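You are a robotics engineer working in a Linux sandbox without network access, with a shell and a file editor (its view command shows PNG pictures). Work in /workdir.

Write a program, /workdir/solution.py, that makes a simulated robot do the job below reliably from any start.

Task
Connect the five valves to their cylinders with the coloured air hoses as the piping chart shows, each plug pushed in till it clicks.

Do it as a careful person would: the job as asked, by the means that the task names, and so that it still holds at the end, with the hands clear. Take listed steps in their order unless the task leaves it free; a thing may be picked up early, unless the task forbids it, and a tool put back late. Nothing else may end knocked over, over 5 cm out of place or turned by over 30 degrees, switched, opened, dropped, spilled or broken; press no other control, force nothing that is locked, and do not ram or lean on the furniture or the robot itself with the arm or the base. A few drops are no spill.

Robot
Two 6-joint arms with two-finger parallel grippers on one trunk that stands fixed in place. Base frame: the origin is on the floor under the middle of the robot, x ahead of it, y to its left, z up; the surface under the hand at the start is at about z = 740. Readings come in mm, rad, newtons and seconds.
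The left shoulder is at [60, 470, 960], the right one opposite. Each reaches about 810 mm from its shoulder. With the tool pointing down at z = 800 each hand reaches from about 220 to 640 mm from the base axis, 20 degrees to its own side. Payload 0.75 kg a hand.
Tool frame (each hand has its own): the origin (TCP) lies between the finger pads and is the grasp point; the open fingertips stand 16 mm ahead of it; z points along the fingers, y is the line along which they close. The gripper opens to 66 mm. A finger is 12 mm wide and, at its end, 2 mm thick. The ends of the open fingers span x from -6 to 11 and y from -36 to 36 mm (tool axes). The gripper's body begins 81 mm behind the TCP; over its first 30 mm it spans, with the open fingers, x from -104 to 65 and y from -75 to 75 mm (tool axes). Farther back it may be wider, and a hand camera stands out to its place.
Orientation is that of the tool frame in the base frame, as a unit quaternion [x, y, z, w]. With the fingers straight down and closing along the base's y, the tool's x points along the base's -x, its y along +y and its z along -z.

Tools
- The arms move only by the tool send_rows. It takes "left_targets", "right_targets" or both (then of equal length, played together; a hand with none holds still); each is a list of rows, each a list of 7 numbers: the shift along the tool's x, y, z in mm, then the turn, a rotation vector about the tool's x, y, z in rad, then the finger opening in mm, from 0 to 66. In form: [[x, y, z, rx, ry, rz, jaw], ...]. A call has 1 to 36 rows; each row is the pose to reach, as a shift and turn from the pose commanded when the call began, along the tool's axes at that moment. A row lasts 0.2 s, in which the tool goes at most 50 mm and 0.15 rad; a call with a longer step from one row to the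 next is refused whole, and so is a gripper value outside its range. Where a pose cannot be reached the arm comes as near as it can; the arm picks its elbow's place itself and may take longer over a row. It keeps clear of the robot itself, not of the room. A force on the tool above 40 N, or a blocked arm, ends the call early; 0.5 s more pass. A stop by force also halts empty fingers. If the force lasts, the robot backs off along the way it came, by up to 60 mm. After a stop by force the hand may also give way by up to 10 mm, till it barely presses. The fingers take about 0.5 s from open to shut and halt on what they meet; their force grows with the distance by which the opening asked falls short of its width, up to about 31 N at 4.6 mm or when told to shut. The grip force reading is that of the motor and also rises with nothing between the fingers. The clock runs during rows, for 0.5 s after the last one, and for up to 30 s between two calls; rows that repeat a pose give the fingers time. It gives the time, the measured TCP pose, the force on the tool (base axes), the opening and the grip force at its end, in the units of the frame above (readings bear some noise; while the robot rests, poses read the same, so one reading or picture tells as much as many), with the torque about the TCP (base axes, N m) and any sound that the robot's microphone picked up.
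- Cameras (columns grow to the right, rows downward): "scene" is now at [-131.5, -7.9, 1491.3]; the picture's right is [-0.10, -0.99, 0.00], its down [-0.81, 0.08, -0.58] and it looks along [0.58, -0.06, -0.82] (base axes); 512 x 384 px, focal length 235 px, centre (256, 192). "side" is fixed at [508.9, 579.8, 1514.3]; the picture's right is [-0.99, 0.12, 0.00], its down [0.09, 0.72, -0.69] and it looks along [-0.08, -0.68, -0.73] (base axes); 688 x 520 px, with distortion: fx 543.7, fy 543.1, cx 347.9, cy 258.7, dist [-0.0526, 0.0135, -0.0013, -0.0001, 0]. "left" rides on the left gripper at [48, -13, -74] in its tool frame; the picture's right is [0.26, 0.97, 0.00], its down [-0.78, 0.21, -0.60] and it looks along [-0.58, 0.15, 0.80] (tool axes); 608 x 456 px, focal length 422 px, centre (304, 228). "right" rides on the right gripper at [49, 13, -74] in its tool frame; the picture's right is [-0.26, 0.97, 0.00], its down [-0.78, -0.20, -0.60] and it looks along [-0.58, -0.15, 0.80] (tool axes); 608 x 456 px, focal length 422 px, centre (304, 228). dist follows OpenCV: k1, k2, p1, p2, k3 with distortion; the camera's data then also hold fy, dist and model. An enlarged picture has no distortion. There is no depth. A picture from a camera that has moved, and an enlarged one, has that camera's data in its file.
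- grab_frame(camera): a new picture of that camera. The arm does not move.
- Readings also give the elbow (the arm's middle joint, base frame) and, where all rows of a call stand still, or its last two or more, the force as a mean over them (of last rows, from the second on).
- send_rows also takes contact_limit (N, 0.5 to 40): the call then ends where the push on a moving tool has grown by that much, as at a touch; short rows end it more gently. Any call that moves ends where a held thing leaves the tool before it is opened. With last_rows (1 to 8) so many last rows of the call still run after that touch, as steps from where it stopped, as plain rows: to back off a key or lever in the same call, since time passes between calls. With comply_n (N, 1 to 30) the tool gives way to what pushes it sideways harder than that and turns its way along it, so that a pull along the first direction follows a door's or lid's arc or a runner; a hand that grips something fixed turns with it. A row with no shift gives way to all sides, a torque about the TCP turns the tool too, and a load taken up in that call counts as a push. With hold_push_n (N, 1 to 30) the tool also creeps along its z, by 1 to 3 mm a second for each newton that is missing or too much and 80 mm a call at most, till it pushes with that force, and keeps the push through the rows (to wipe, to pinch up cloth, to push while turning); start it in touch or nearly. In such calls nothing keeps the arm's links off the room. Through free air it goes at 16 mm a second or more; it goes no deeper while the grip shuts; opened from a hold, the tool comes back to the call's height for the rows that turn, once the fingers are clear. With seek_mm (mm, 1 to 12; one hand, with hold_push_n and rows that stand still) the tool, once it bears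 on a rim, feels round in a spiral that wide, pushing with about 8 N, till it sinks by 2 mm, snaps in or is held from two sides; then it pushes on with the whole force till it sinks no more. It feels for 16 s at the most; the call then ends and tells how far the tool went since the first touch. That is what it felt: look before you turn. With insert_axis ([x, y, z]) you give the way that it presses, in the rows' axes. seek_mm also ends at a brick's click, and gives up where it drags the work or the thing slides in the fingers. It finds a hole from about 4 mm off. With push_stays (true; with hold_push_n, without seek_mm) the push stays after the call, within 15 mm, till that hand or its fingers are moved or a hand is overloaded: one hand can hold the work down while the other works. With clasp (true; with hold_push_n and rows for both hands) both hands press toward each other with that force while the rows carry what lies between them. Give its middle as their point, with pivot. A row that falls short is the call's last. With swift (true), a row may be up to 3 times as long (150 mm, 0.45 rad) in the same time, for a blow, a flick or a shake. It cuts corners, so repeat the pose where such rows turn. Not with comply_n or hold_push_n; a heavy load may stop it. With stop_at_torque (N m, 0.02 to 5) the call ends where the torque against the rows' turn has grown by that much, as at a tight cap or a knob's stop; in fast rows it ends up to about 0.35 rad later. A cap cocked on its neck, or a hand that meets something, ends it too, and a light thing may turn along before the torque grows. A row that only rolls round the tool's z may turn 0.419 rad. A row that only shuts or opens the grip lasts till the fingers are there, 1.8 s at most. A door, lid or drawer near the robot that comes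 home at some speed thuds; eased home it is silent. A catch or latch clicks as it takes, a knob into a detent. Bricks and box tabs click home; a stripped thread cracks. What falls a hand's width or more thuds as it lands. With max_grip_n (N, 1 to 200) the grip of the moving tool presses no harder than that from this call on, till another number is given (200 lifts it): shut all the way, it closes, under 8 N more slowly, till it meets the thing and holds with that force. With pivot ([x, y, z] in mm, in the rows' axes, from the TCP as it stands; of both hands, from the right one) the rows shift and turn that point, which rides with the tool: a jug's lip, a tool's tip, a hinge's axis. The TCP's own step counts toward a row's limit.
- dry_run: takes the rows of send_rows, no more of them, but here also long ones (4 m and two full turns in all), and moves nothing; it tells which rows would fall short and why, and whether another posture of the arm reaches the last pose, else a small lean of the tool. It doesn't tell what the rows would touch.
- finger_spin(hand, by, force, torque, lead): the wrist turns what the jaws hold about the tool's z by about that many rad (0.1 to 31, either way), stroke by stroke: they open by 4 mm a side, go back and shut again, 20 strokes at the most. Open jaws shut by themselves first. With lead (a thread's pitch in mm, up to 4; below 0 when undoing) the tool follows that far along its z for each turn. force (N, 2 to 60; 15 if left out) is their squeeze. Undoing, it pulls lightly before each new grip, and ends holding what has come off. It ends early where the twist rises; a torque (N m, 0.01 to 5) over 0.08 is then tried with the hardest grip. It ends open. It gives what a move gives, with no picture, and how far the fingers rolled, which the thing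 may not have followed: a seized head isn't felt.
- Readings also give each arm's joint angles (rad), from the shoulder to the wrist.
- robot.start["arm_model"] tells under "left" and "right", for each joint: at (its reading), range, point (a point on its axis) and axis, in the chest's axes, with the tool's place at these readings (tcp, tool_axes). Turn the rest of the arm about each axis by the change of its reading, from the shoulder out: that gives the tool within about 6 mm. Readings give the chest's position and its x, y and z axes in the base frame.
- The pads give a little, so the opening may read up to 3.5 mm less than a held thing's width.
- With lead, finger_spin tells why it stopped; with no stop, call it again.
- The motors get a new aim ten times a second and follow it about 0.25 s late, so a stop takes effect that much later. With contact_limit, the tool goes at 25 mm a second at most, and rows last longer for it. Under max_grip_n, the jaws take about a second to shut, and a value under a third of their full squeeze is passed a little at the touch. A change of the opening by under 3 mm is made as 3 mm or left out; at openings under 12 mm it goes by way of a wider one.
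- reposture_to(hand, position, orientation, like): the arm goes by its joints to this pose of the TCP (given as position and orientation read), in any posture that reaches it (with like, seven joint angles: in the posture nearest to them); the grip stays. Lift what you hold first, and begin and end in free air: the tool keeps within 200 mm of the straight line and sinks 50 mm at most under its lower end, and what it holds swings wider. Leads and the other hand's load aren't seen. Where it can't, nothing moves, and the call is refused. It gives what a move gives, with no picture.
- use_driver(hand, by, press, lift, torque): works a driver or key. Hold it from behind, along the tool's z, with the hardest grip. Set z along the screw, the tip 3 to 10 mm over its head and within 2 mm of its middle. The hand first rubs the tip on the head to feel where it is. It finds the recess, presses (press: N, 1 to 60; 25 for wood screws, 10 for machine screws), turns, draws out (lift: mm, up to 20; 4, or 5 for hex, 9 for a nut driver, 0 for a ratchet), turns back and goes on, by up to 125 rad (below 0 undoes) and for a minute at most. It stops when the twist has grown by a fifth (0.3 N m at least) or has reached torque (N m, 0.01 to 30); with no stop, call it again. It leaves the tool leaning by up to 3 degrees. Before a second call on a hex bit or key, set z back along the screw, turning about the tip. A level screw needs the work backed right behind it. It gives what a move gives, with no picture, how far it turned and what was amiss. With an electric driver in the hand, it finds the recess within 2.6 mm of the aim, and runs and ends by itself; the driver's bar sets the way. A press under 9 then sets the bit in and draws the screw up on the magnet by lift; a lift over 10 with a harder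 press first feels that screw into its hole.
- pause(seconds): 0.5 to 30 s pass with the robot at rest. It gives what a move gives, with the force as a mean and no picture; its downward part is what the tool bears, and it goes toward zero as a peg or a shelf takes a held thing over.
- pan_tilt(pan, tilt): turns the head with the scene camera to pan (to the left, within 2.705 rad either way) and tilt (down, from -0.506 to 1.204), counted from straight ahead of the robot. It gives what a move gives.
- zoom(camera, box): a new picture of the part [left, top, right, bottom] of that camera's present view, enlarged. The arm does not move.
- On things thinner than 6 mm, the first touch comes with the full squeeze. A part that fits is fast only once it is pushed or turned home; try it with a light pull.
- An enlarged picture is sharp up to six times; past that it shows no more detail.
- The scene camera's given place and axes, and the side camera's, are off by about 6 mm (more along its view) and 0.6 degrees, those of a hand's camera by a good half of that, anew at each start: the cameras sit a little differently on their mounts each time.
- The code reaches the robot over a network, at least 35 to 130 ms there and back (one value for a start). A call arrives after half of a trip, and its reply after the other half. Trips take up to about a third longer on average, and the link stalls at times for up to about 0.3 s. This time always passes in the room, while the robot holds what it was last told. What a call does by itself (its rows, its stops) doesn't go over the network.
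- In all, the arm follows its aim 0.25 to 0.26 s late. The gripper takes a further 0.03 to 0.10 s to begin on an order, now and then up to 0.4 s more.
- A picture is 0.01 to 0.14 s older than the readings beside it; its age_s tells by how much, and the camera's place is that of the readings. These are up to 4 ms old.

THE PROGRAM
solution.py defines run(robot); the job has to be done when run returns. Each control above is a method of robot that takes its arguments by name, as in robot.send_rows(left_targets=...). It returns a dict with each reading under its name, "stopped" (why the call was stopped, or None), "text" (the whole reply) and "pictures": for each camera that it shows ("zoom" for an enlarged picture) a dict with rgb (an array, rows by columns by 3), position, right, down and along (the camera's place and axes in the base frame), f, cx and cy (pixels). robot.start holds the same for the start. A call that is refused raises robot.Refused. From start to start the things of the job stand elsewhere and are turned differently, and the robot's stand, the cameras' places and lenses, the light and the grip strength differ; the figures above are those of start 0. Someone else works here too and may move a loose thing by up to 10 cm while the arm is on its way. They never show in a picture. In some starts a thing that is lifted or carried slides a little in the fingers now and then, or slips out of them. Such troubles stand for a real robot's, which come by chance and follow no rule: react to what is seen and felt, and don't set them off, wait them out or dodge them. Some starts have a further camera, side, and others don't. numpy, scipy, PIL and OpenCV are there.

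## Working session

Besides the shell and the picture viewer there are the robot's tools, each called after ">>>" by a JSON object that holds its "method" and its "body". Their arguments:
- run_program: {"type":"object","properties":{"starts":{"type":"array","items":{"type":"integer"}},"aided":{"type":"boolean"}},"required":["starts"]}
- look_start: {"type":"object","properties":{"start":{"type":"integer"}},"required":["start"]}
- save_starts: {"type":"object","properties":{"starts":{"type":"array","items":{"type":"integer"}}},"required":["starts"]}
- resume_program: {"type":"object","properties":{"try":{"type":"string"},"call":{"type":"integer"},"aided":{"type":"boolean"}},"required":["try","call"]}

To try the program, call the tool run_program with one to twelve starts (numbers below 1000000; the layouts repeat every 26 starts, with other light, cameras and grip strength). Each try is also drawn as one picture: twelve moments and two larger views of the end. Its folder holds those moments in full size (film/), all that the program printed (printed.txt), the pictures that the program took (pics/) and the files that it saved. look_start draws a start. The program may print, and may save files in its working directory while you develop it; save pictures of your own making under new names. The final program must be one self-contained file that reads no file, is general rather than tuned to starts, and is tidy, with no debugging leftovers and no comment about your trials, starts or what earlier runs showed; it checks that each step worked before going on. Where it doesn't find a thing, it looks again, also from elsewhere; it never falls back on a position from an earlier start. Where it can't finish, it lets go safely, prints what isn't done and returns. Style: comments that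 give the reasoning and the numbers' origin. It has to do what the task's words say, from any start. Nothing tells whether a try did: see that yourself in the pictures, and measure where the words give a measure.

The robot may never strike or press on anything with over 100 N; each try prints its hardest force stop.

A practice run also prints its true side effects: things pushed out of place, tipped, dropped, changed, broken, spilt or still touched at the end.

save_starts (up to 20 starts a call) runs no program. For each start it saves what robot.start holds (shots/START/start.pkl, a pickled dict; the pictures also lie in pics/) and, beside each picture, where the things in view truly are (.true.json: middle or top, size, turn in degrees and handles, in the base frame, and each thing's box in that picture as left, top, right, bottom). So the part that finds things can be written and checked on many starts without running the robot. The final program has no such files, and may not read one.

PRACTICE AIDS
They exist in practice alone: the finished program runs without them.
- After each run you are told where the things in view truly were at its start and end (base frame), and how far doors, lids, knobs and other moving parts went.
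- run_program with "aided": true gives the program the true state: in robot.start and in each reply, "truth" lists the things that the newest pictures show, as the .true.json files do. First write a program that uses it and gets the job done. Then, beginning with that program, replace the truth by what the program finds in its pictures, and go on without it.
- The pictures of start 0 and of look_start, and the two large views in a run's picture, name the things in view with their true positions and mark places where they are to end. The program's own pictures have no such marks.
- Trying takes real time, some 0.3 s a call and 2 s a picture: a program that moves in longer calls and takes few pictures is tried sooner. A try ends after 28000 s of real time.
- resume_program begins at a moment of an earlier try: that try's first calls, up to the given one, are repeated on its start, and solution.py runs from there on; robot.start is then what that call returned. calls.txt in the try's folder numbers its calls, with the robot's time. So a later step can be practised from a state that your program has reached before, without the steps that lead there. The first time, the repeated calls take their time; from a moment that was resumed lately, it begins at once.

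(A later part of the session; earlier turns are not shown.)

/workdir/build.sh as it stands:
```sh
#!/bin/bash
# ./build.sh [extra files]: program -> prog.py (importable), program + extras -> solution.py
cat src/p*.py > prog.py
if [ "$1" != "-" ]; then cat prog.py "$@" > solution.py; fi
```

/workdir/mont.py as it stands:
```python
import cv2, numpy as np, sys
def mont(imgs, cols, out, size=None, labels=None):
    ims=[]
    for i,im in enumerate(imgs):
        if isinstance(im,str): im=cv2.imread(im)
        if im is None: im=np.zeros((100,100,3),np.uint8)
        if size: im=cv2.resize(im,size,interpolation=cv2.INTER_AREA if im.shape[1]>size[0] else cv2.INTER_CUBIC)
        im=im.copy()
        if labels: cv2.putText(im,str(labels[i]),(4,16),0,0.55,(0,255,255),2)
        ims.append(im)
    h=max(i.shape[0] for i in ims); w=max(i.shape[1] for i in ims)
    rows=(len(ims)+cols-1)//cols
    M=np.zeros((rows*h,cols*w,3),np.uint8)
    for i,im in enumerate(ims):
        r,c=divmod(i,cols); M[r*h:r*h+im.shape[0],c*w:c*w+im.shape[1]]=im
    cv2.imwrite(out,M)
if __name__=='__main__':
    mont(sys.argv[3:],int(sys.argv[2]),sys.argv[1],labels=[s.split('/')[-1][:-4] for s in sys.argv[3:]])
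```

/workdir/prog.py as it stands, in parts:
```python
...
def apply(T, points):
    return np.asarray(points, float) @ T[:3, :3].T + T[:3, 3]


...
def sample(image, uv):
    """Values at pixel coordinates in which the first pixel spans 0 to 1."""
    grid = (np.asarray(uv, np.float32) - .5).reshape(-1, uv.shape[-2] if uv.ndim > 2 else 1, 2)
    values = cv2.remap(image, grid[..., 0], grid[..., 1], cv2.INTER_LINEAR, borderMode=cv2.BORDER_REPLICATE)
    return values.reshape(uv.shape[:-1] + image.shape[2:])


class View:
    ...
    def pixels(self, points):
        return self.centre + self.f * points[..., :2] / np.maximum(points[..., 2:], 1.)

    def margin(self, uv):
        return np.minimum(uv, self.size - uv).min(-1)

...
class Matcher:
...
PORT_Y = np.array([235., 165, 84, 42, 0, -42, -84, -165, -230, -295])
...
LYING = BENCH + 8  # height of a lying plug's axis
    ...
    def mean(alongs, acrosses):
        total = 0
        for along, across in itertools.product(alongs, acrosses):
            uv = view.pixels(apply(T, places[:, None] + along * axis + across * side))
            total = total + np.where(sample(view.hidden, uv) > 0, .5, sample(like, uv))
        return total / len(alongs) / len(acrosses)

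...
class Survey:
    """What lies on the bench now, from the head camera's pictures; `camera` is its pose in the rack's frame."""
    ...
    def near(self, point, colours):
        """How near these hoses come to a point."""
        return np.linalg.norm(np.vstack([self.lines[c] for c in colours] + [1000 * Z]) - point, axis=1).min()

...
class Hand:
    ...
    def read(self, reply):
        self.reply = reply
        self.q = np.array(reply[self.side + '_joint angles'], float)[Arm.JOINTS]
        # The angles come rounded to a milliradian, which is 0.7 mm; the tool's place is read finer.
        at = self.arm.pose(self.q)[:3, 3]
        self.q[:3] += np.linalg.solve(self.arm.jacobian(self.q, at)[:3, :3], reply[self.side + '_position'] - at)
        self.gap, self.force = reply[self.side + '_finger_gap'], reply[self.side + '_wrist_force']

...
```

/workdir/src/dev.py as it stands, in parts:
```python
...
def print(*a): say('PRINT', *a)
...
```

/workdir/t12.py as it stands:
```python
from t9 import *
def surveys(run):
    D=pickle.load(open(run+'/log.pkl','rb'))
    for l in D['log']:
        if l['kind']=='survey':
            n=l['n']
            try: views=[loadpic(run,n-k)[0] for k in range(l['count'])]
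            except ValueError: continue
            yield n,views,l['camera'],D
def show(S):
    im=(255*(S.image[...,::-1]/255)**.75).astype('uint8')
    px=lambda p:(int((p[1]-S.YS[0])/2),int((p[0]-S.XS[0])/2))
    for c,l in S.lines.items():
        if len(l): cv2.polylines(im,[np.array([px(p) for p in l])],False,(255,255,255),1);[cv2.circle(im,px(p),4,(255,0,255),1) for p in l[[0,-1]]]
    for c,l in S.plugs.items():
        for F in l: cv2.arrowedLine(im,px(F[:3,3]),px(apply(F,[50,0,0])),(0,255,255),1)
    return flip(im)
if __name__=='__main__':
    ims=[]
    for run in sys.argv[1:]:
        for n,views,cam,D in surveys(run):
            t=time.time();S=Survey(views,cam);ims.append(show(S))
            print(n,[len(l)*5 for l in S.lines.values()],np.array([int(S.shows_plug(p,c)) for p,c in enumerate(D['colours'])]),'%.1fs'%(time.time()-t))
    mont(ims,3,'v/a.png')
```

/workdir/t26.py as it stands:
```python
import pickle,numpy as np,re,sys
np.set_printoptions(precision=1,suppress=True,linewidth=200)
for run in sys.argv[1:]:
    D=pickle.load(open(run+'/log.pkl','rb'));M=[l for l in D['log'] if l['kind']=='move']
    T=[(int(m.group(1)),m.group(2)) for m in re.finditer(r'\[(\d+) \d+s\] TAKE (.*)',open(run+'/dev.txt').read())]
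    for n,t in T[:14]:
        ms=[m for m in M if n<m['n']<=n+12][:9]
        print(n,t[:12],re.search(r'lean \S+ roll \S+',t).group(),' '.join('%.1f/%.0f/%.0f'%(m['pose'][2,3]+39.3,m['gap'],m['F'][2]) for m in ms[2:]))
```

View /workdir/v/a.png

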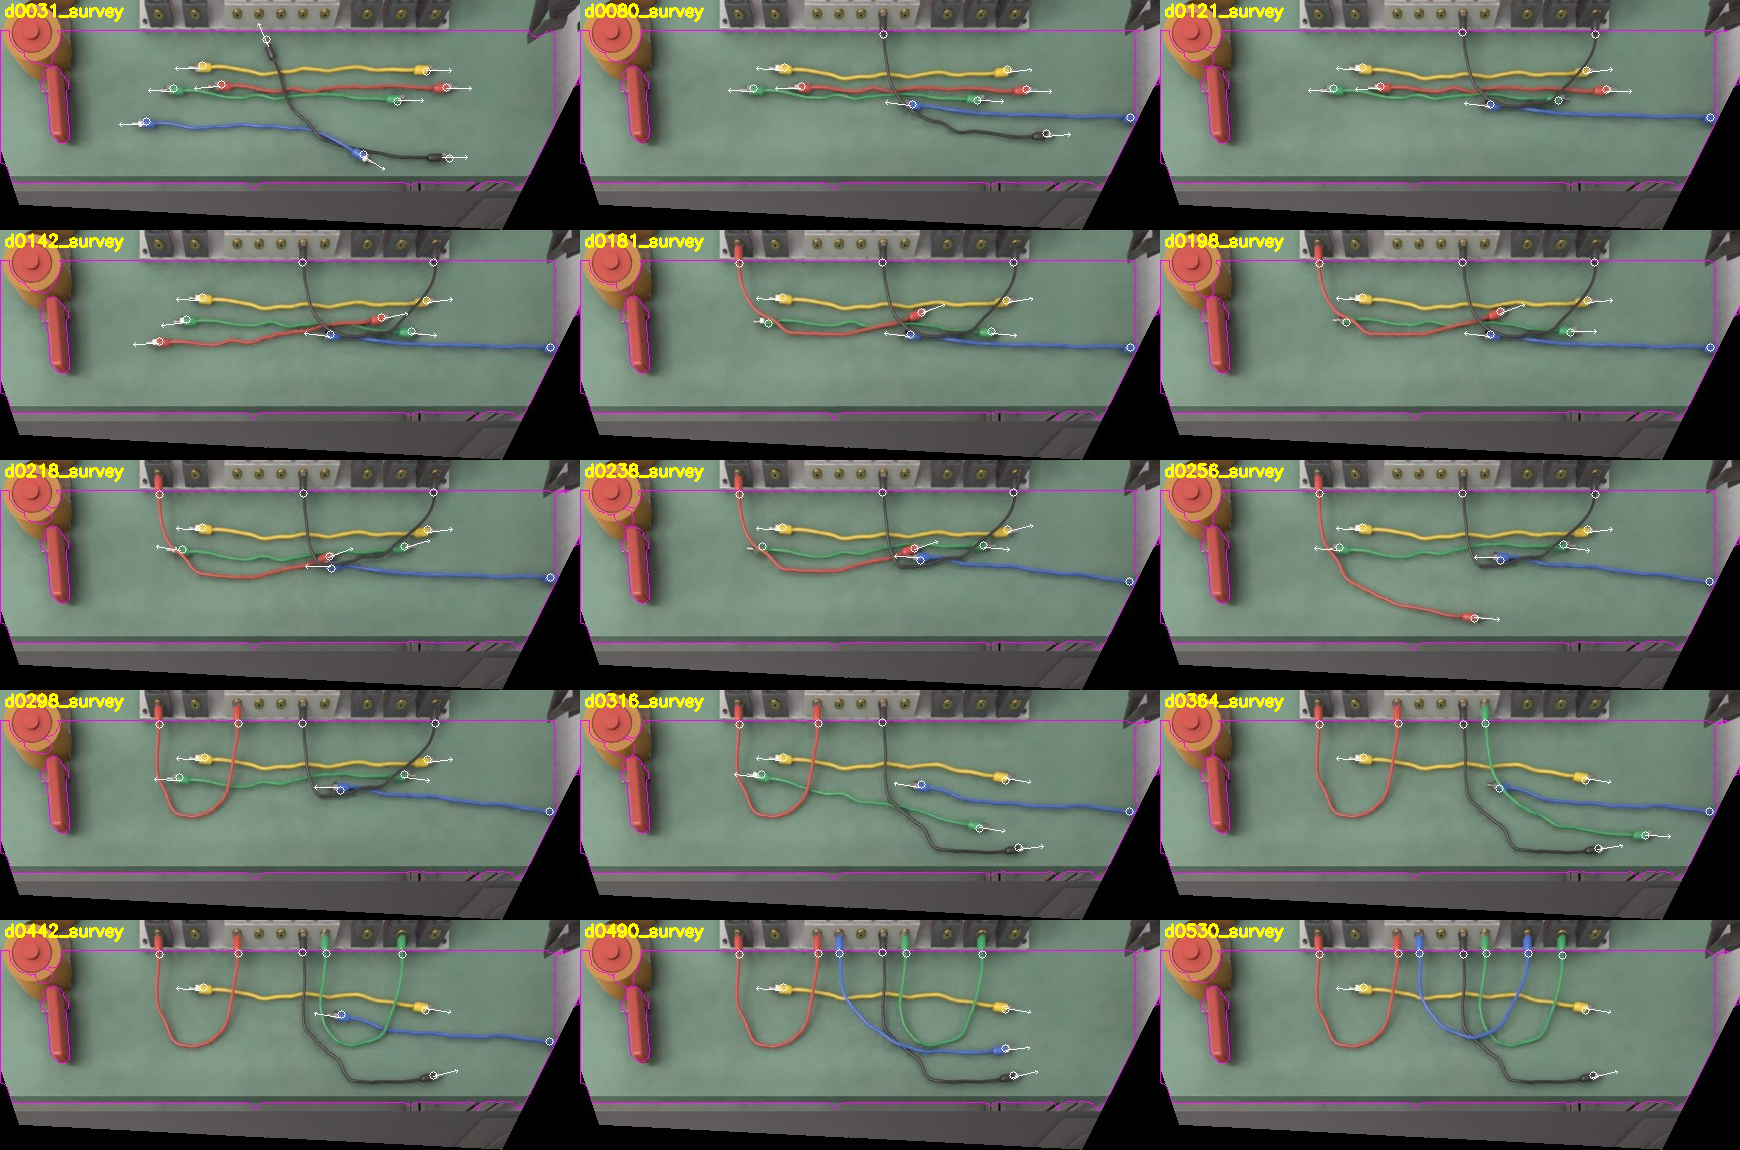

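View /workdir/v/b.png

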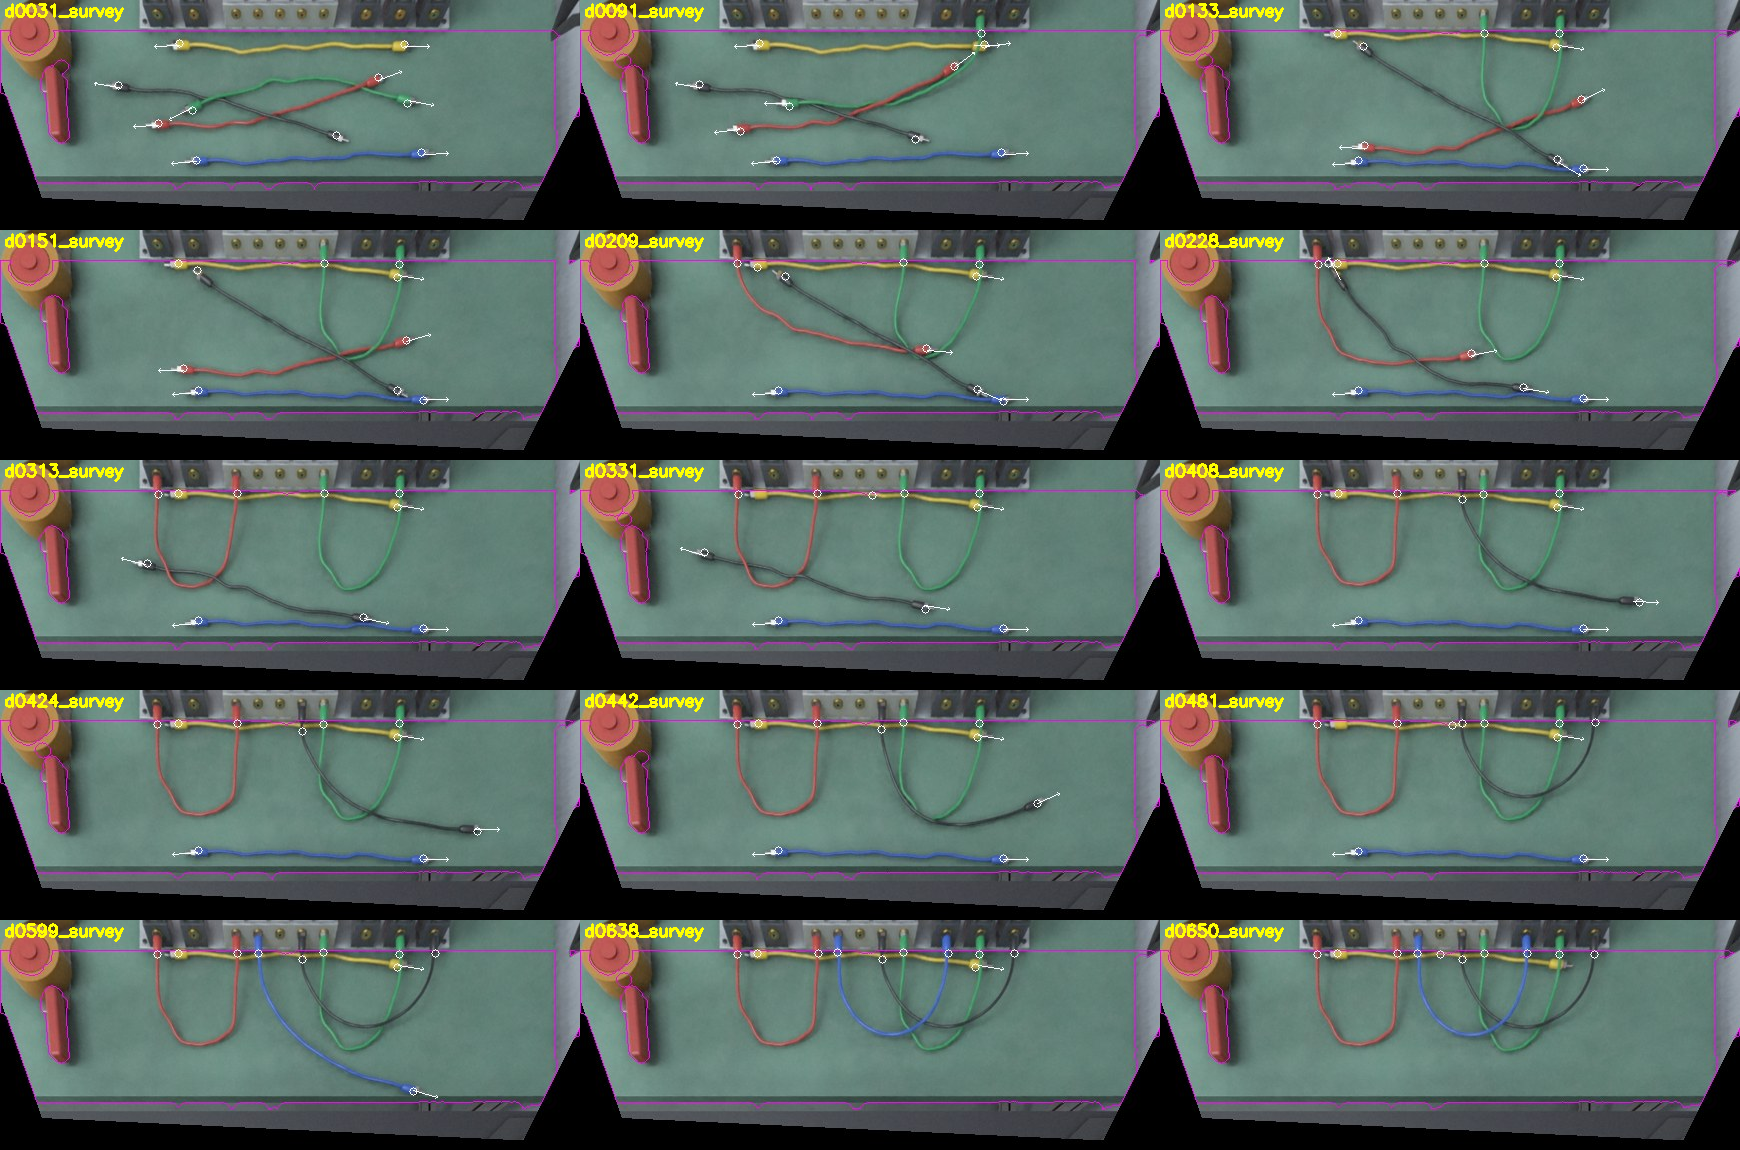

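```bash
cd /workdir && ./sum.sh runs/026_start* | python3 -c "
import sys,re
L=sys.stdin.read().split('\n')
for i,l in enumerate(L):
    if l.startswith('=='): run=l.split('start')[1]
    m=re.search(r'(\w) (\w+) (\w+) \[(.*?)\] (-?\d+) .*far \[(.*?)\](.*)',l)
    if m and 'OK' in l:
        n=re.match(r'\d+ \w (\w+) \w+ \[(.*?)\] (-?\d+)',L[i+1])
        print(run,m.group(1),m.group(2),m.group(3),'from',m.group(4),m.group(5),'far',m.group(6),m.group(7).count('x'),'->',n.groups() if n and n.group(1)==m.group(2) else 'LOST')
" | sort -k3,4 -k10,11; grep -h "PRINT Setback" runs/026*/dev.txt | sed 's/.*: //' | cut -c1-50 | sort | uniq -c | sort -rn
```

```text
12 R black D from -158 -368 -89 far -150 -382 0 -> ('black', '-184 -375', '-78')
4 R black D from -181 -278 -90 far -150 -382 0 -> ('black', '-162 -373', '-69')
8 R black D from -80 -367 -71 far -150 -382 0 -> ('black', '-168 -378', '-72')
0 R black D from -130 -346 -77 far -185 -377 0 -> ('black', '-199 -369', '-80')
10 R black D from -206 -386 -94 far -185 -377 0 -> ('black', '-213 -363', '-77')
11 R black D from -170 -257 -79 far -185 -377 0 -> ('black', '-205 -367', '-81')
2 R black D from -234 -291 -96 far -185 -377 0 -> ('black', '-199 -373', '-76')
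5 R black D from -256 -326 -90 far -185 -377 0 -> ('black', '-212 -372', '-87')
6 R black D from -196 -330 -89 far -185 -377 0 -> ('black', '-221 -362', '-85')
7 R black D from -212 -132 -90 far -185 -377 0 -> ('black', '-212 -367', '-85')
9 R black D from -231 -129 -99 far -185 -377 1 -> ('black', '-222 -388', '-92')
3 R black D from -91 -267 -77 far -215 -387 0 -> ('black', '-229 -370', '-87')
12 R blue B from -239 -188 -87 far -150 -298 0 -> ('blue', '-206 -294', '-86')
4 R blue B from -226 -282 -87 far -150 -298 0 -> ('blue', '-168 -291', '-73')
8 R blue B from -238 -288 -85 far -150 -298 0 -> ('blue', '-212 -290', '-88')
0 R blue B from -243 -181 -86 far -185 -293 0 -> ('blue', '-226 -287', '-91')
10 R blue B from -212 -205 -81 far -185 -293 0 -> ('blue', '-219 -288', '-87')
11 R blue B from -261 -332 -91 far -185 -293 1 -> ('blue', '-235 -282', '-92')
2 R blue B from -245 -201 -91 far -185 -293 0 -> ('blue', '-227 -285', '-89')
5 R blue B from -134 -118 82 far -185 -293 0 -> ('blue', '-200 -290', '-84')
6 R blue B from -256 -200 -92 far -185 -293 1 -> ('blue', '-210 -286', '-83')
7 R blue B from -260 -150 -94 far -185 -293 1 -> ('blue', '-236 -282', '-91')
9 R blue B from -280 -288 -90 far -185 -293 2 -> ('blue', '-281 -267', '-106')
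3 R blue B from -199 -347 -84 far -215 -303 2 -> LOST
10 R green E from -155 -297 -89 far -130 -354 0 -> ('green', '-175 -399', '-69')
12 R green E from -53 -109 -94 far -150 -424 1 -> ('green', '-172 -426', '-77')
4 R green E from -124 -279 -88 far -150 -424 0 -> ('green', '-174 -416', '-74')
8 R green E from -171 -282 -109 far -150 -424 0 -> ('green', '-165 -419', '-73')
0 R green E from -57 -225 -84 far -185 -419 0 -> ('green', '-207 -422', '-86')
11 R green E from -132 -314 -85 far -185 -419 1 -> ('green', '-220 -402', '-84')
2 R green E from -92 -216 -87 far -185 -419 1 -> ('green', '-195 -418', '-79')
3 R green E from -133 -297 -106 far -185 -419 0 -> ('green', '-209 -414', '-82')
7 R green E from -164 -251 -85 far -185 -419 1 -> ('green', '-214 -412', '-86')
5 R green E from -214 -239 -100 far -215 -429 0 -> ('green', '-231 -410', '-92')
0 L red A from -168 226 107 far -130 354 2 -> ('red', '-215 407', '87')
10 L red A from -118 278 93 far -130 354 0 -> ('red', '-142 409', '64')
12 L red A from -193 258 94 far -130 354 0 -> ('red', '-204 390', '-96')
2 L red A from -67 284 76 far -130 354 0 -> ('red', '-199 406', '74')
3 L red A from -117 280 91 far -130 354 0 -> ('red', '-184 393', '-120')
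4 L red A from -120 236 100 far -130 354 0 -> ('red', '-213 407', '84')
6 L red A from -221 325 96 far -130 354 0 -> ('red', '-177 401', '68')
8 L red A from -195 202 106 far -130 354 0 -> ('red', '-215 404', '84')
7 L red A from -140 236 102 far -150 384 1 -> ('red', '-202 389', '-112')
4 L yellow C from -114 248 98 far -150 340 1 -> ('yellow', '-184 333', '81')
8 L yellow C from -119 216 98 far -150 340 1 -> ('yellow', '-175 333', '77')
0 L yellow C from -116 244 91 far -185 335 3 -> ('yellow', '-191 333', '79')
11 L yellow C from -79 309 33 far -185 335 0 -> ('yellow', '-239 282', '92')
2 L yellow C from -124 173 85 far -185 335 1 -> ('yellow', '-221 326', '86')
3 L yellow C from -113 247 78 far -185 335 2 -> ('yellow', '-250 309', '96')
6 L yellow C from -114 297 82 far -185 335 0 -> ('yellow', '-200 337', '87')
12 R yellow L2 from -115 -330 -92 far -150 -175 1 -> ('yellow', '-136 -182', '-82')
5 R yellow L2 from -117 -291 -97 far -215 -180 0 -> ('yellow', '-234 -165', '-97')
      8 the force on the tool passed its limit at 40 N (th
      3 something is in the way of a finger
      1 the plug sits badly in the fingers
      1 the plug does not show in the fingers
      1 the held thing left the tool; the commanded pose i
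      1 the fingers shut to 21 mm
      1 something holds the hand back
      1 it lies awkwardly
```

```bash
cd /workdir && for s in 0 6 9 10 12; do grep -B7 "STOPPED stopped in row 1" runs/026_start$s/dev.txt | grep -E "TAKE|spot |STOPPED" | cut -c1-150; done; python3 t26.py runs/026_start6
```

```text
[168 288s] TAKE right black LIFT [-199.9 -369.9  -31.3] yaw -80 pitch 0.0 lean 40 roll 0   crowd 0.00 cost -138
[170 299s]  spot [-198.  -375.5  -34. ] yaw -81 pitch 2.6 moved [ 2.  -5.6 -2.7]
[172 302s]  spot [-198.4 -375.3  -32.7] yaw -81 pitch 2.6 moved [-0.5  0.2  1.3]
[177 307s] STOPPED stopped in row 1 (right hand): the force on the tool passed its limit at 40 N (the readings are from after the stop); the commanded
[187 300s]  spot [-142.4  241.9  -30. ] yaw 96 pitch 5.9 moved [ 0.6 -1.1  1.3]
[194 310s] TAKE right black VALVE D [-199.7 -332.7  -31.3] yaw -88 pitch 0.0 lean 40 roll 0   crowd 0.00 cost 215
[196 321s]  spot [-199.4 -334.7  -34.9] yaw -88 pitch 2.4 moved [ 0.3 -2.  -3.6]
[198 324s]  spot [-199.4 -332.7  -33.2] yaw -89 pitch 1.9 moved [0.1 2.  1.7]
[203 329s] STOPPED stopped in row 1 (right hand): the force on the tool passed its limit at 40 N (the readings are from after the stop); the commanded
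[210 338s] TAKE right black VALVE D [-212.   124.   -31.3] yaw 90 pitch 0.0 lean 40 roll 0   crowd 0.00 cost -40
[212 348s]  spot [-213.   124.4  -33.3] yaw 92 pitch 1.1 moved [-1.   0.4 -2. ]
[214 350s]  spot [-213.2  122.8  -32.6] yaw 92 pitch 0.6 moved [-0.2 -1.6  0.7]
[219 356s] STOPPED stopped in row 1 (right hand): the force on the tool passed its limit at 40 N (the readings are from after the stop); the commanded
[226 364s] TAKE right black VALVE D [-200.  -331.   -31.3] yaw -90 pitch 0.0 lean 20 roll 0   crowd 0.00 cost -35
[228 374s]  spot [-200.1 -331.1  -34.5] yaw -88 pitch 3.1 moved [-0.1 -0.1 -3.2]
[230 377s]  spot [-200.2 -330.4  -33.1] yaw -88 pitch 3.0 moved [-0.1  0.7  1.4]
[235 382s] STOPPED stopped in row 1 (right hand): the force on the tool passed its limit at 40 N (the readings are from after the stop); the commanded
[408 588s] TAKE right black LIFT [-222.3 -388.   -31.3] yaw -92 pitch 0.0 lean 40 roll 0   crowd 0.00 cost -131
[410 597s]  spot [-222.5 -388.9  -35. ] yaw -94 pitch 2.7 moved [-0.3 -0.9 -3.7]
[412 599s]  spot [-222.2 -386.3  -32.6] yaw -94 pitch 1.9 moved [0.4 2.7 2.4]
[417 605s] STOPPED stopped in row 1 (right hand): the force on the tool passed its limit at 40 N (the readings are from after the stop); the commanded
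[178 286s] TAKE right green LANE 4 [-175.6 -399.2  -31.3] yaw -69 pitch 0.0 lean 40 roll 0   crowd 0.06 cost -138
[180 295s]  spot [-174.2 -398.7  -31.4] yaw -69 pitch 0.7 moved [ 1.5  0.5 -0.1]
[182 297s]  spot [-174.2 -397.8  -30.9] yaw -69 pitch 0.3 moved [-0.   0.9  0.5]
[187 303s] STOPPED stopped in row 1 (right hand): the force on the tool passed its limit at 40 N (the readings are from after the stop); the commanded
[266 391s] TAKE right black LIFT [-184.3 -375.8  -31.3] yaw -78 pitch 0.0 lean 40 roll 0   crowd 0.00 cost -138
[268 402s]  spot [-184.2 -376.6  -34.5] yaw -77 pitch 2.4 moved [ 0.2 -0.7 -3.2]
[270 405s]  spot [-184.4 -374.3  -32.5] yaw -77 pitch 2.2 moved [-0.2  2.2  1.9]
[275 411s] STOPPED stopped in row 1 (right hand): the force on the tool passed its limit at 40 N (the readings are from after the stop); the commanded
[554 856s]  spot [-213.3  400.3  -31.7] yaw 82 pitch 0.5 moved [ 0.  -1.3 -0.4]
[556 859s]  spot [-213.   399.4  -31.6] yaw 82 pitch 0.3 moved [ 0.4 -0.9  0.1]
[564 871s] STOPPED stopped in row 14 (left hand): the held thing left the tool; the commanded pose is now the measured one
31 right green  lean 0 roll 18 29.8/27/4 24.1/27/4 20.1/27/4 19.4/27/11 18.2/20/11 18.2/20/13 17.8/14/7
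51 right green  lean 40 roll 0 29.7/27/-5 29.1/27/-1 23.0/27/2 17.5/27/9 17.3/13/12 61.6/13/-6
92 left green V lean 0 roll -18 29.4/27/3 24.0/27/3 19.4/27/2 19.5/27/8 18.7/13/5 59.0/13/-5 48.9/13/3
110 right green  lean 40 roll 12 30.0/27/4 26.9/27/4 22.7/27/5 20.1/27/10 20.3/14/6 57.9/14/-6
151 left red LAN lean 0 roll 0 24.1/27/-3 25.2/27/-1 26.5/27/2 16.6/27/3 16.2/13/5 54.0/13/-6 50.6/13/3
169 left red LAN lean 20 roll 0 29.2/27/-3 28.6/27/0 26.2/27/3 22.2/27/14 22.4/19/13 22.8/19/3 22.7/27/3
185 left red LAN lean 40 roll -12 71.9/27/-3 113.5/27/-4 260.8/27/-6 77.3/40/3 35.1/27/3
194 right black  lean 40 roll 0 27.9/27/3 22.0/27/3 17.8/27/9 17.4/26/26 17.7/14/1 17.7/27/0 61.1/27/-6
210 right black  lean 40 roll 0 31.9/27/4 23.2/27/4 18.5/27/3 16.9/27/11 16.7/14/0 16.8/27/-0 57.5/27/-6
226 right black  lean 20 roll 0 27.4/27/4 21.1/27/3 17.9/26/11 17.7/26/26 17.8/14/2 17.8/27/3 61.0/27/-5
242 right black  lean 40 roll 0 28.2/27/3 20.8/27/3 17.6/27/7 17.4/26/20 17.4/14/15 59.0/14/-6 160.1/14/-3
292 right black  lean 40 roll 0 25.9/27/4 21.2/27/5 17.6/26/14 17.5/13/10 59.5/13/-6 50.8/13/4
376 right blue V lean 40 roll 0 31.6/27/4 24.1/27/3 19.2/27/4 17.5/27/9 17.7/14/8 60.3/14/-5 159.1/14/-2
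441 right blue L lean 40 roll 0 29.7/27/3 24.0/27/4 18.5/27/4 17.8/26/12 17.8/13/9 60.2/13/-6 51.5/13/4
```

```bash
cd /workdir && awk -F'[][ ]' '$2>=509 && $2<=572' runs/026_start12/dev.txt | grep -v " tip \[" | cut -c1-170; python3 mont.py v/a.png 3 $(ls runs/026_start12/d05{0,1,2,3,4,5,6,7}*.jpg | head -12)
```

```text
[509 768s] TAKE left red LANE 1 [-204.8  390.   -31.3] yaw -96 pitch 0.0 lean 40 roll 0 back  crowd 0.00 cost -48
[511 776s]     search share 0.67 x [-0.2  0.7 -1.2] [26.   0.6 -0.7]
[511 776s]  spot [-204.1  390.2  -32.5] yaw -97 pitch -0.6 moved [ 0.7  0.2 -1.2]
[513 778s]     search share 0.62 x [1.6 0.2 0.3] [23.7  0.2 -0.2]
[513 778s]  spot [-204.1  388.6  -32.2] yaw -97 pitch -0.8 moved [ 0.  -1.7  0.2]
[519 785s]  took gap 13.5 held [5.1 0.  8.8] lean -139.3 skew 0.0
[519 785s] LAY [-115.   270.   -31.3] yaw -96 pitch 0.0
[520 789s]   carried [-117.1  269.1   -2. ] err [-1.8  0.5 -0.1] F [-0.2 -0.3  3. ]
[527 799s] TAKE left red LANE 1 [-213.   400.2  -31.3] yaw 90 pitch 0.0 lean 40 roll 0   crowd 0.00 cost -125
[529 806s]     search share 0.86 x [-2.  -0.6 -0.3] [12.4 -0.5 -3.3]
[529 806s]  spot [-212.4  398.1  -31.6] yaw 86 pitch 0.5 moved [ 0.6 -2.  -0.3]
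[531 808s]     search share 0.91 x [-0.3 -0.4 -0.4] [11.2  0.1  0. ]
[531 808s]  spot [-212.1  397.8  -31.9] yaw 86 pitch 0.5 moved [ 0.4 -0.4 -0.4]
[537 816s]  took gap 13.8 held [5.6 0.  8. ] lean 41.0 skew 0.0
[537 816s] PLUG red LANE 1 0.0 far None
[538 816s]     search share 0.71 x [-1.1 -0.1  0.5] [13.  -0.6  0.4]
[538 816s]  felt held [ 6.2 -0.1  7. ] lean 40.4 skew 0.4 share 0.71
[540 828s]   carried [-87.1 237.7   1.3] err [-2.6  2.5 -0.7] F [-4.1  5.   2.6]
[541 828s]     search share 0.32 x [-0.2 -0.4 -0.2] [15.7 -5.9  0.4]
[541 828s] PRINT Setback with the red hose for LANE 1: the plug does not show in the fingers
[543 831s] LAY [-212.1  397.8  -31.9] yaw 86 pitch 0.5
[545 840s]   carried [-210.5  393.6   -1.5] err [ 1.6 -0.6  0.6] F [ 0.5 -1.7  3.4]
[552 850s] TAKE left red LANE 1 [-213.4  401.7  -31.3] yaw 82 pitch 0.0 lean 40 roll 12   crowd 0.00 cost -66
[554 856s]     search share 0.90 x [-1.3 -0.2 -0.4] [10.1 -0.5  0.1]
[554 856s]  spot [-213.3  400.3  -31.7] yaw 82 pitch 0.5 moved [ 0.  -1.3 -0.4]
[556 859s]     search share 0.92 x [-0.9 -0.5  0.1] [10.1  0.2 -0.2]
[556 859s]  spot [-213.   399.4  -31.6] yaw 82 pitch 0.3 moved [ 0.4 -0.9  0.1]
[562 866s]  took gap 14.0 held [ 5.1  0.  10.7] lean 40.6 skew -0.0
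[562 866s] PLUG red LANE 1 0.0 far None
[563 866s]     search share 0.78 x [-0.6  0.1 -0.5] [-0.7  0.2 -0.1]
[563 866s]  felt held [ 5.9  0.1 10.7] lean 40.8 skew -0.1 share 0.78
[564 871s] STOPPED stopped in row 14 (left hand): the held thing left the tool; the commanded pose is now the measured one
[564 871s] heard: thud
[564 871s] PRINT Setback with the red hose for LANE 1: stopped in row 14 (left hand): the held thing left the tool; the commanded pose is now the measured one
[571 880s] TAKE right blue VALVE B [-239.6 -188.   -31.3] yaw -87 pitch 0.0 lean 40 roll -24   crowd 0.00 cost 273ls: cannot access 'runs/026_start12/d054*.jpg': No such file or directory
```

View /workdir/v/a.png

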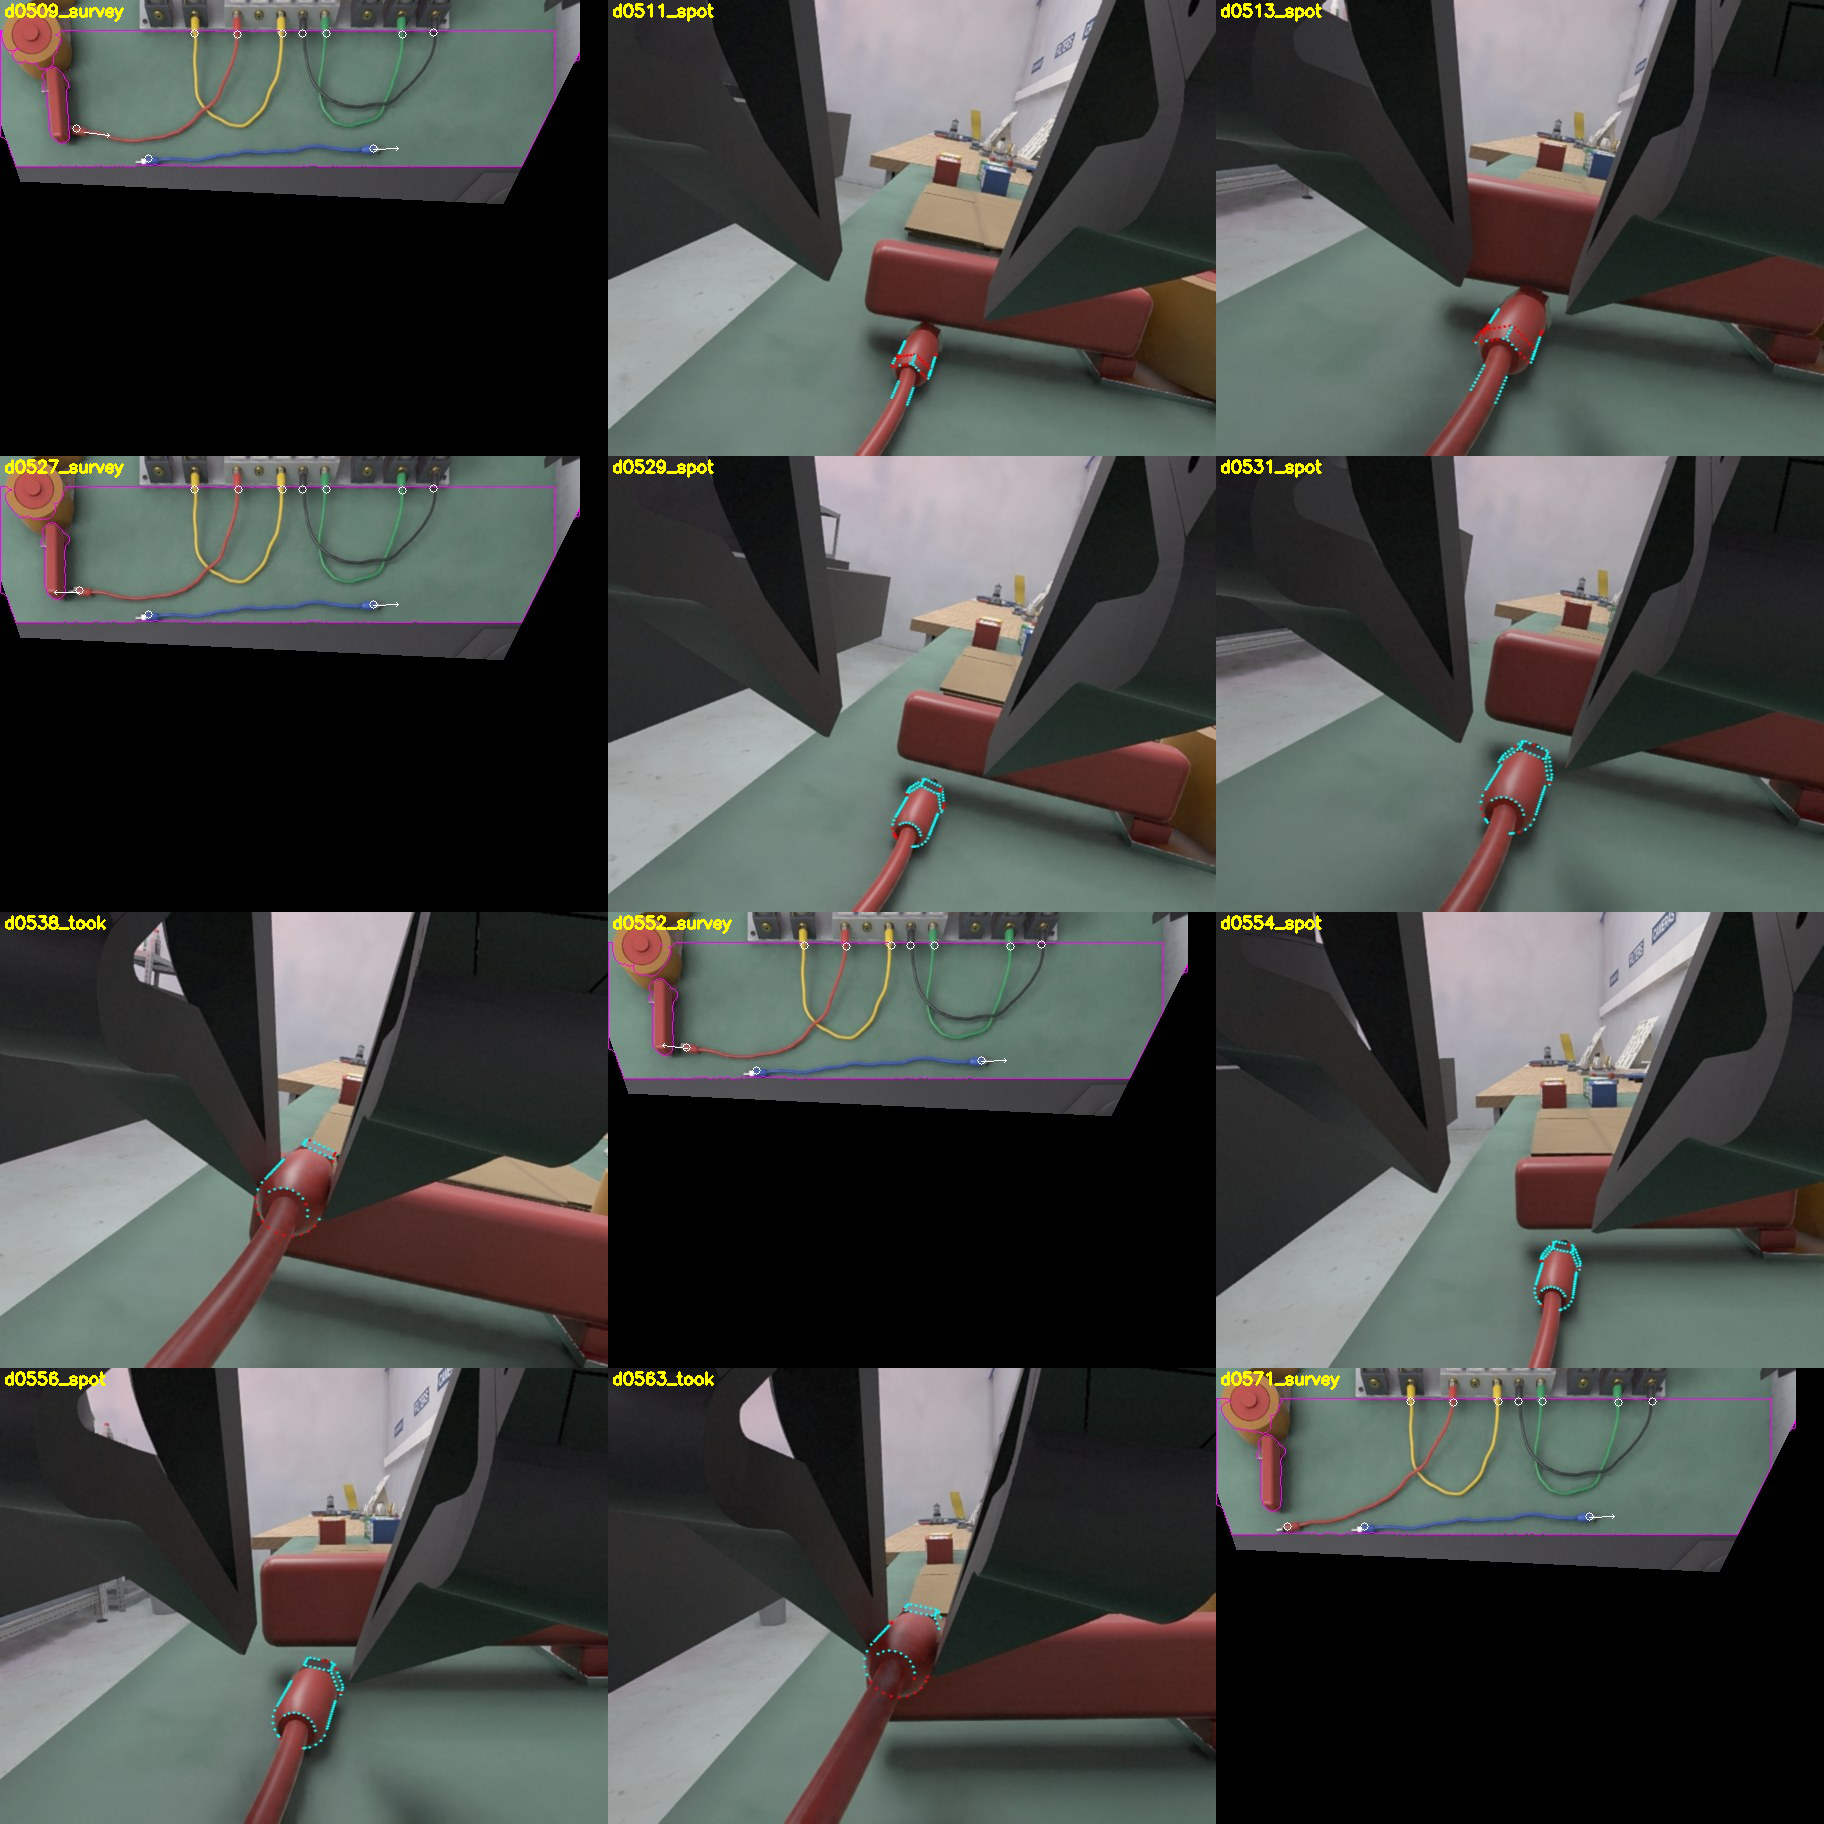

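```bash
cd /workdir && cat t9.py | head -30; cat > t28.py <<'E'
from t13 import *
import glob
for run in sys.argv[1:]:
    for i,(n,views,cam,D) in enumerate(surveys(run)):
        if i%4!=1: continue
        S=Survey(views,cam)
        r,g,b=cv2.split(np.log((S.image+10)/(S.bench+10)))
        band=abs(S.YS)<350
        prof=np.median(g[:,band],1);gr=np.median((g-r)[:,band],1)
        out=[]
        for port in range(10):
            pts=apply(S.T,np.array([[0,PORT_Y[port]+y,z] for y in(-3,0,3) for z in(-7,-6)]))
            v=max(S.views,key=lambda v:v.margin(v.pixels(pts)).min())
            r_,g_,b_=np.log(sample(v.rgb,v.pixels(pts)).mean(0)+10)
            l=S.lines[D['colours'][port]]
            out.append('%s%.2f/%d'%(D['colours'][port][0] if D['colours'][port]!='black' else 'K',min(r_,g_)-b_,min(99,S.near(np.array([-10,PORT_Y[port],LYING]),[D['colours'][port]]))))
        print(run[-7:],n,' '.join(out))
    k=(S.XS>-302)&(S.XS<-266)
    print('  x',S.XS[k][::2],'\n  g',np.round(prof[k][::2]*100),'\n  g-r',np.round(gr[k][::2]*100))
E
./build.sh - ; python3 t28.py runs/026_start{3,5,12,8}
```

```text
from util import *
import sys,json,os
def loadpic(run,n):
    calls=[int(l.split()[0]) for l in open(run+'/calls.txt') if 'grab_frame' in l or 'zoom' in l]
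    p=sorted([p for p in glob.glob(f'{run}/pics/*.png') if '/000_' not in p],key=lambda p:int(os.path.basename(p).split('_')[0]))[calls.index(n)];j=json.load(open(p[:-4]+'.json'));j['rgb']=cv2.imread(p)[...,::-1];return View(j),p.split('_')[-1][:-4]
def cases(run):
    D=pickle.load(open(run+'/log.pkl','rb'));gap={};out={}
    for l in D['log']:
        if l['kind']=='move': gap[l['side']]=l['gap']
        if l['kind']=='plugfit' and l['n'] not in out:
            v,side=loadpic(run,l['n']);h=[h for h in D['hands'] if h['side']==side][0];held=gap[side]<18
            for s in ([1 if side=='right' else -1] if held else (-1,1)): v.hide(apply(h['mount'],finger_hull(gap[side],s)),2 if held else 4)
            out[l['n']]=dict(l,view=v,held=held,mount=h['mount'],side=side,gap=gap[side])
    return out
def crop(view,colour,T,k=2,txt='',half=75):
    im=draw(view,lambda e:plug_edges(e,colour),T,k,mask=False,r=1.);c=(view.pixels(apply(T,[-5,0,0]))*k).astype(int)
    im=flip(cv2.getRectSubPix(im,(2*half*k,2*half*k),(float(c[0]),float(c[1]))));cv2.putText(im,txt,(3,292),0,.5,(255,255,255),1);return im
if __name__=='__main__':
    C=cases(sys.argv[1]);ims=[]
    for n in map(int,sys.argv[2:]):
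        c=C[n];t=time.time()
        prior=spread([4,.4,2.5],[40,3,.7]) if c['held'] else spread([5,3,3],[40,1.5,5])
        T=c['T']
        if c['held']:
            h=inverse(c['mount'])@T;x=unit(h[:3,0]*(1,0,1));z=np.cross(x,Y);T=c['mount']@frame(np.c_[x,Y,z],h[:3,3]*(1,0,1))
        f=fit_plug(c['view'],c['colour'],T,prior);d=numbers(inverse(c['T'])@f.pose);h=inverse(c['mount'])@f.pose
        print(n,c['colour'],'%.2f %.2f'%(f.share,f.score),'old %.2f'%c['share'],d[:3],'%.1fs'%(time.time()-t),(apply(h,GRIP*X),'tip',apply(h,TIP*X),'lean %.1f skew %.1f roll %.0f'%(np.arctan2(h[2,0],-h[0,0])/DEG,np.arcsin(h[1,0])/DEG,f.x[3]/DEG%60)) if c['held'] else '')
        ims.append(crop(c['view'],c['colour'],f.pose,txt='%d %.2f'%(n,f.share)))
    mont(ims,6,'v/a.png')
_start3 31 r0.35/99 y0.38/45 r0.31/99 b0.20/99 y0.23/38 K0.31/99 g0.26/74 b0.30/99 g0.29/99 K0.33/78
_start3 188 r0.36/99 y0.38/43 r0.11/1 b0.16/99 y0.25/35 K-0.01/7 g0.25/66 b0.30/99 g0.29/99 K-0.01/14
_start3 381 r0.28/99 y0.30/99 r0.10/1 b-1.09/3 y0.18/99 K-0.01/6 g-0.35/6 b0.30/99 g-0.41/12 K-0.01/12
  x [-300. -296. -292. -288. -284. -280. -276. -272. -268.] 
  g [-72. -70.  -9.  -9.  -8.  -9.  -9.  -9. -10.] 
  g-r [-3. -1. -4. -2. -2. -2. -2. -2. -2.]
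_start5 31 r0.46/99 y0.45/62 r0.43/99 b0.40/99 y0.39/75 K0.42/66 g0.41/99 b0.46/99 g0.46/99 K0.44/99
_start5 181 r0.12/6 y0.46/64 r0.43/99 b0.41/99 y0.40/84 K0.01/4 g0.40/99 b0.45/99 g0.44/99 K0.02/13
_start5 256 r0.11/6 y0.46/64 r0.43/99 b0.41/99 y0.40/84 K0.00/4 g0.39/99 b0.46/99 g0.44/99 K-0.01/15
_start5 442 r0.12/6 y0.46/66 r0.13/1 b0.39/99 y0.40/84 K0.02/4 g-0.32/6 b0.47/99 g-0.34/15 K0.44/99
_start5 619 r0.12/6 y1.35/3 r0.11/1 b-1.05/1 y1.37/4 K0.02/4 g-0.33/6 b-1.01/10 g-0.34/14 K0.44/99
  x [-300. -296. -292. -288. -284. -280. -276. -272. -268.] 
  g [-60. -60.   1.   1.   2.   1.   2.   1.   1.] 
  g-r [-1. -1. -3. -1. -1. -1. -1. -1. -1.]
start12 31 r0.25/99 y0.27/86 r0.20/99 b0.21/99 y0.19/91 K0.21/99 g0.19/40 b0.34/99 g0.33/99 K0.36/99
start12 282 r0.31/99 y0.32/85 r0.24/99 b0.24/99 y0.21/91 K-0.04/4 g-0.37/7 b0.33/99 g-0.40/13 K0.35/99
start12 462 r0.31/99 y1.21/3 r0.21/99 b0.22/99 y1.18/3 K-0.04/4 g-0.36/5 b0.33/99 g-0.40/15 K-0.04/12
start12 571 r0.30/99 y1.20/4 r0.08/1 b0.23/99 y1.18/3 K-0.04/4 g-0.35/5 b0.33/99 g-0.40/15 K-0.04/15
  x [-300. -296. -292. -288. -284. -280. -276. -272. -268.] 
  g [-61. -61. -62. -62. -62. -62. -63.  -8.  -6.] 
  g-r [-27. -27. -27. -27. -27. -27. -25.  -4.   0.]
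_start8 31 r0.34/99 y0.47/15 r0.34/99 b0.38/99 y0.30/17 K0.37/99 g0.35/99 b0.57/99 g0.55/99 K0.35/89
_start8 228 r0.34/99 y0.47/15 r0.33/99 b0.38/99 y0.31/17 K-0.03/3 g-0.38/4 b0.57/99 g-0.33/10 K-0.00/13
_start8 353 r0.08/10 y0.36/99 r0.07/2 b0.21/99 y0.22/69 K-0.02/3 g-0.39/4 b0.51/99 g-0.37/8 K-0.01/10
_start8 568 r0.08/10 y1.15/7 r0.08/2 b-1.08/1 y1.09/2 K-0.04/3 g-0.38/4 b-1.09/8 g-0.37/13 K0.00/15
  x [-300. -296. -292. -288. -284. -280. -276. -272. -268.] 
  g [-60. -60. -60. -60. -61. -60. -61.  -4.   4.] 
  g-r [-27. -27. -28. -28. -28. -28. -26.  -6.   0.]
```

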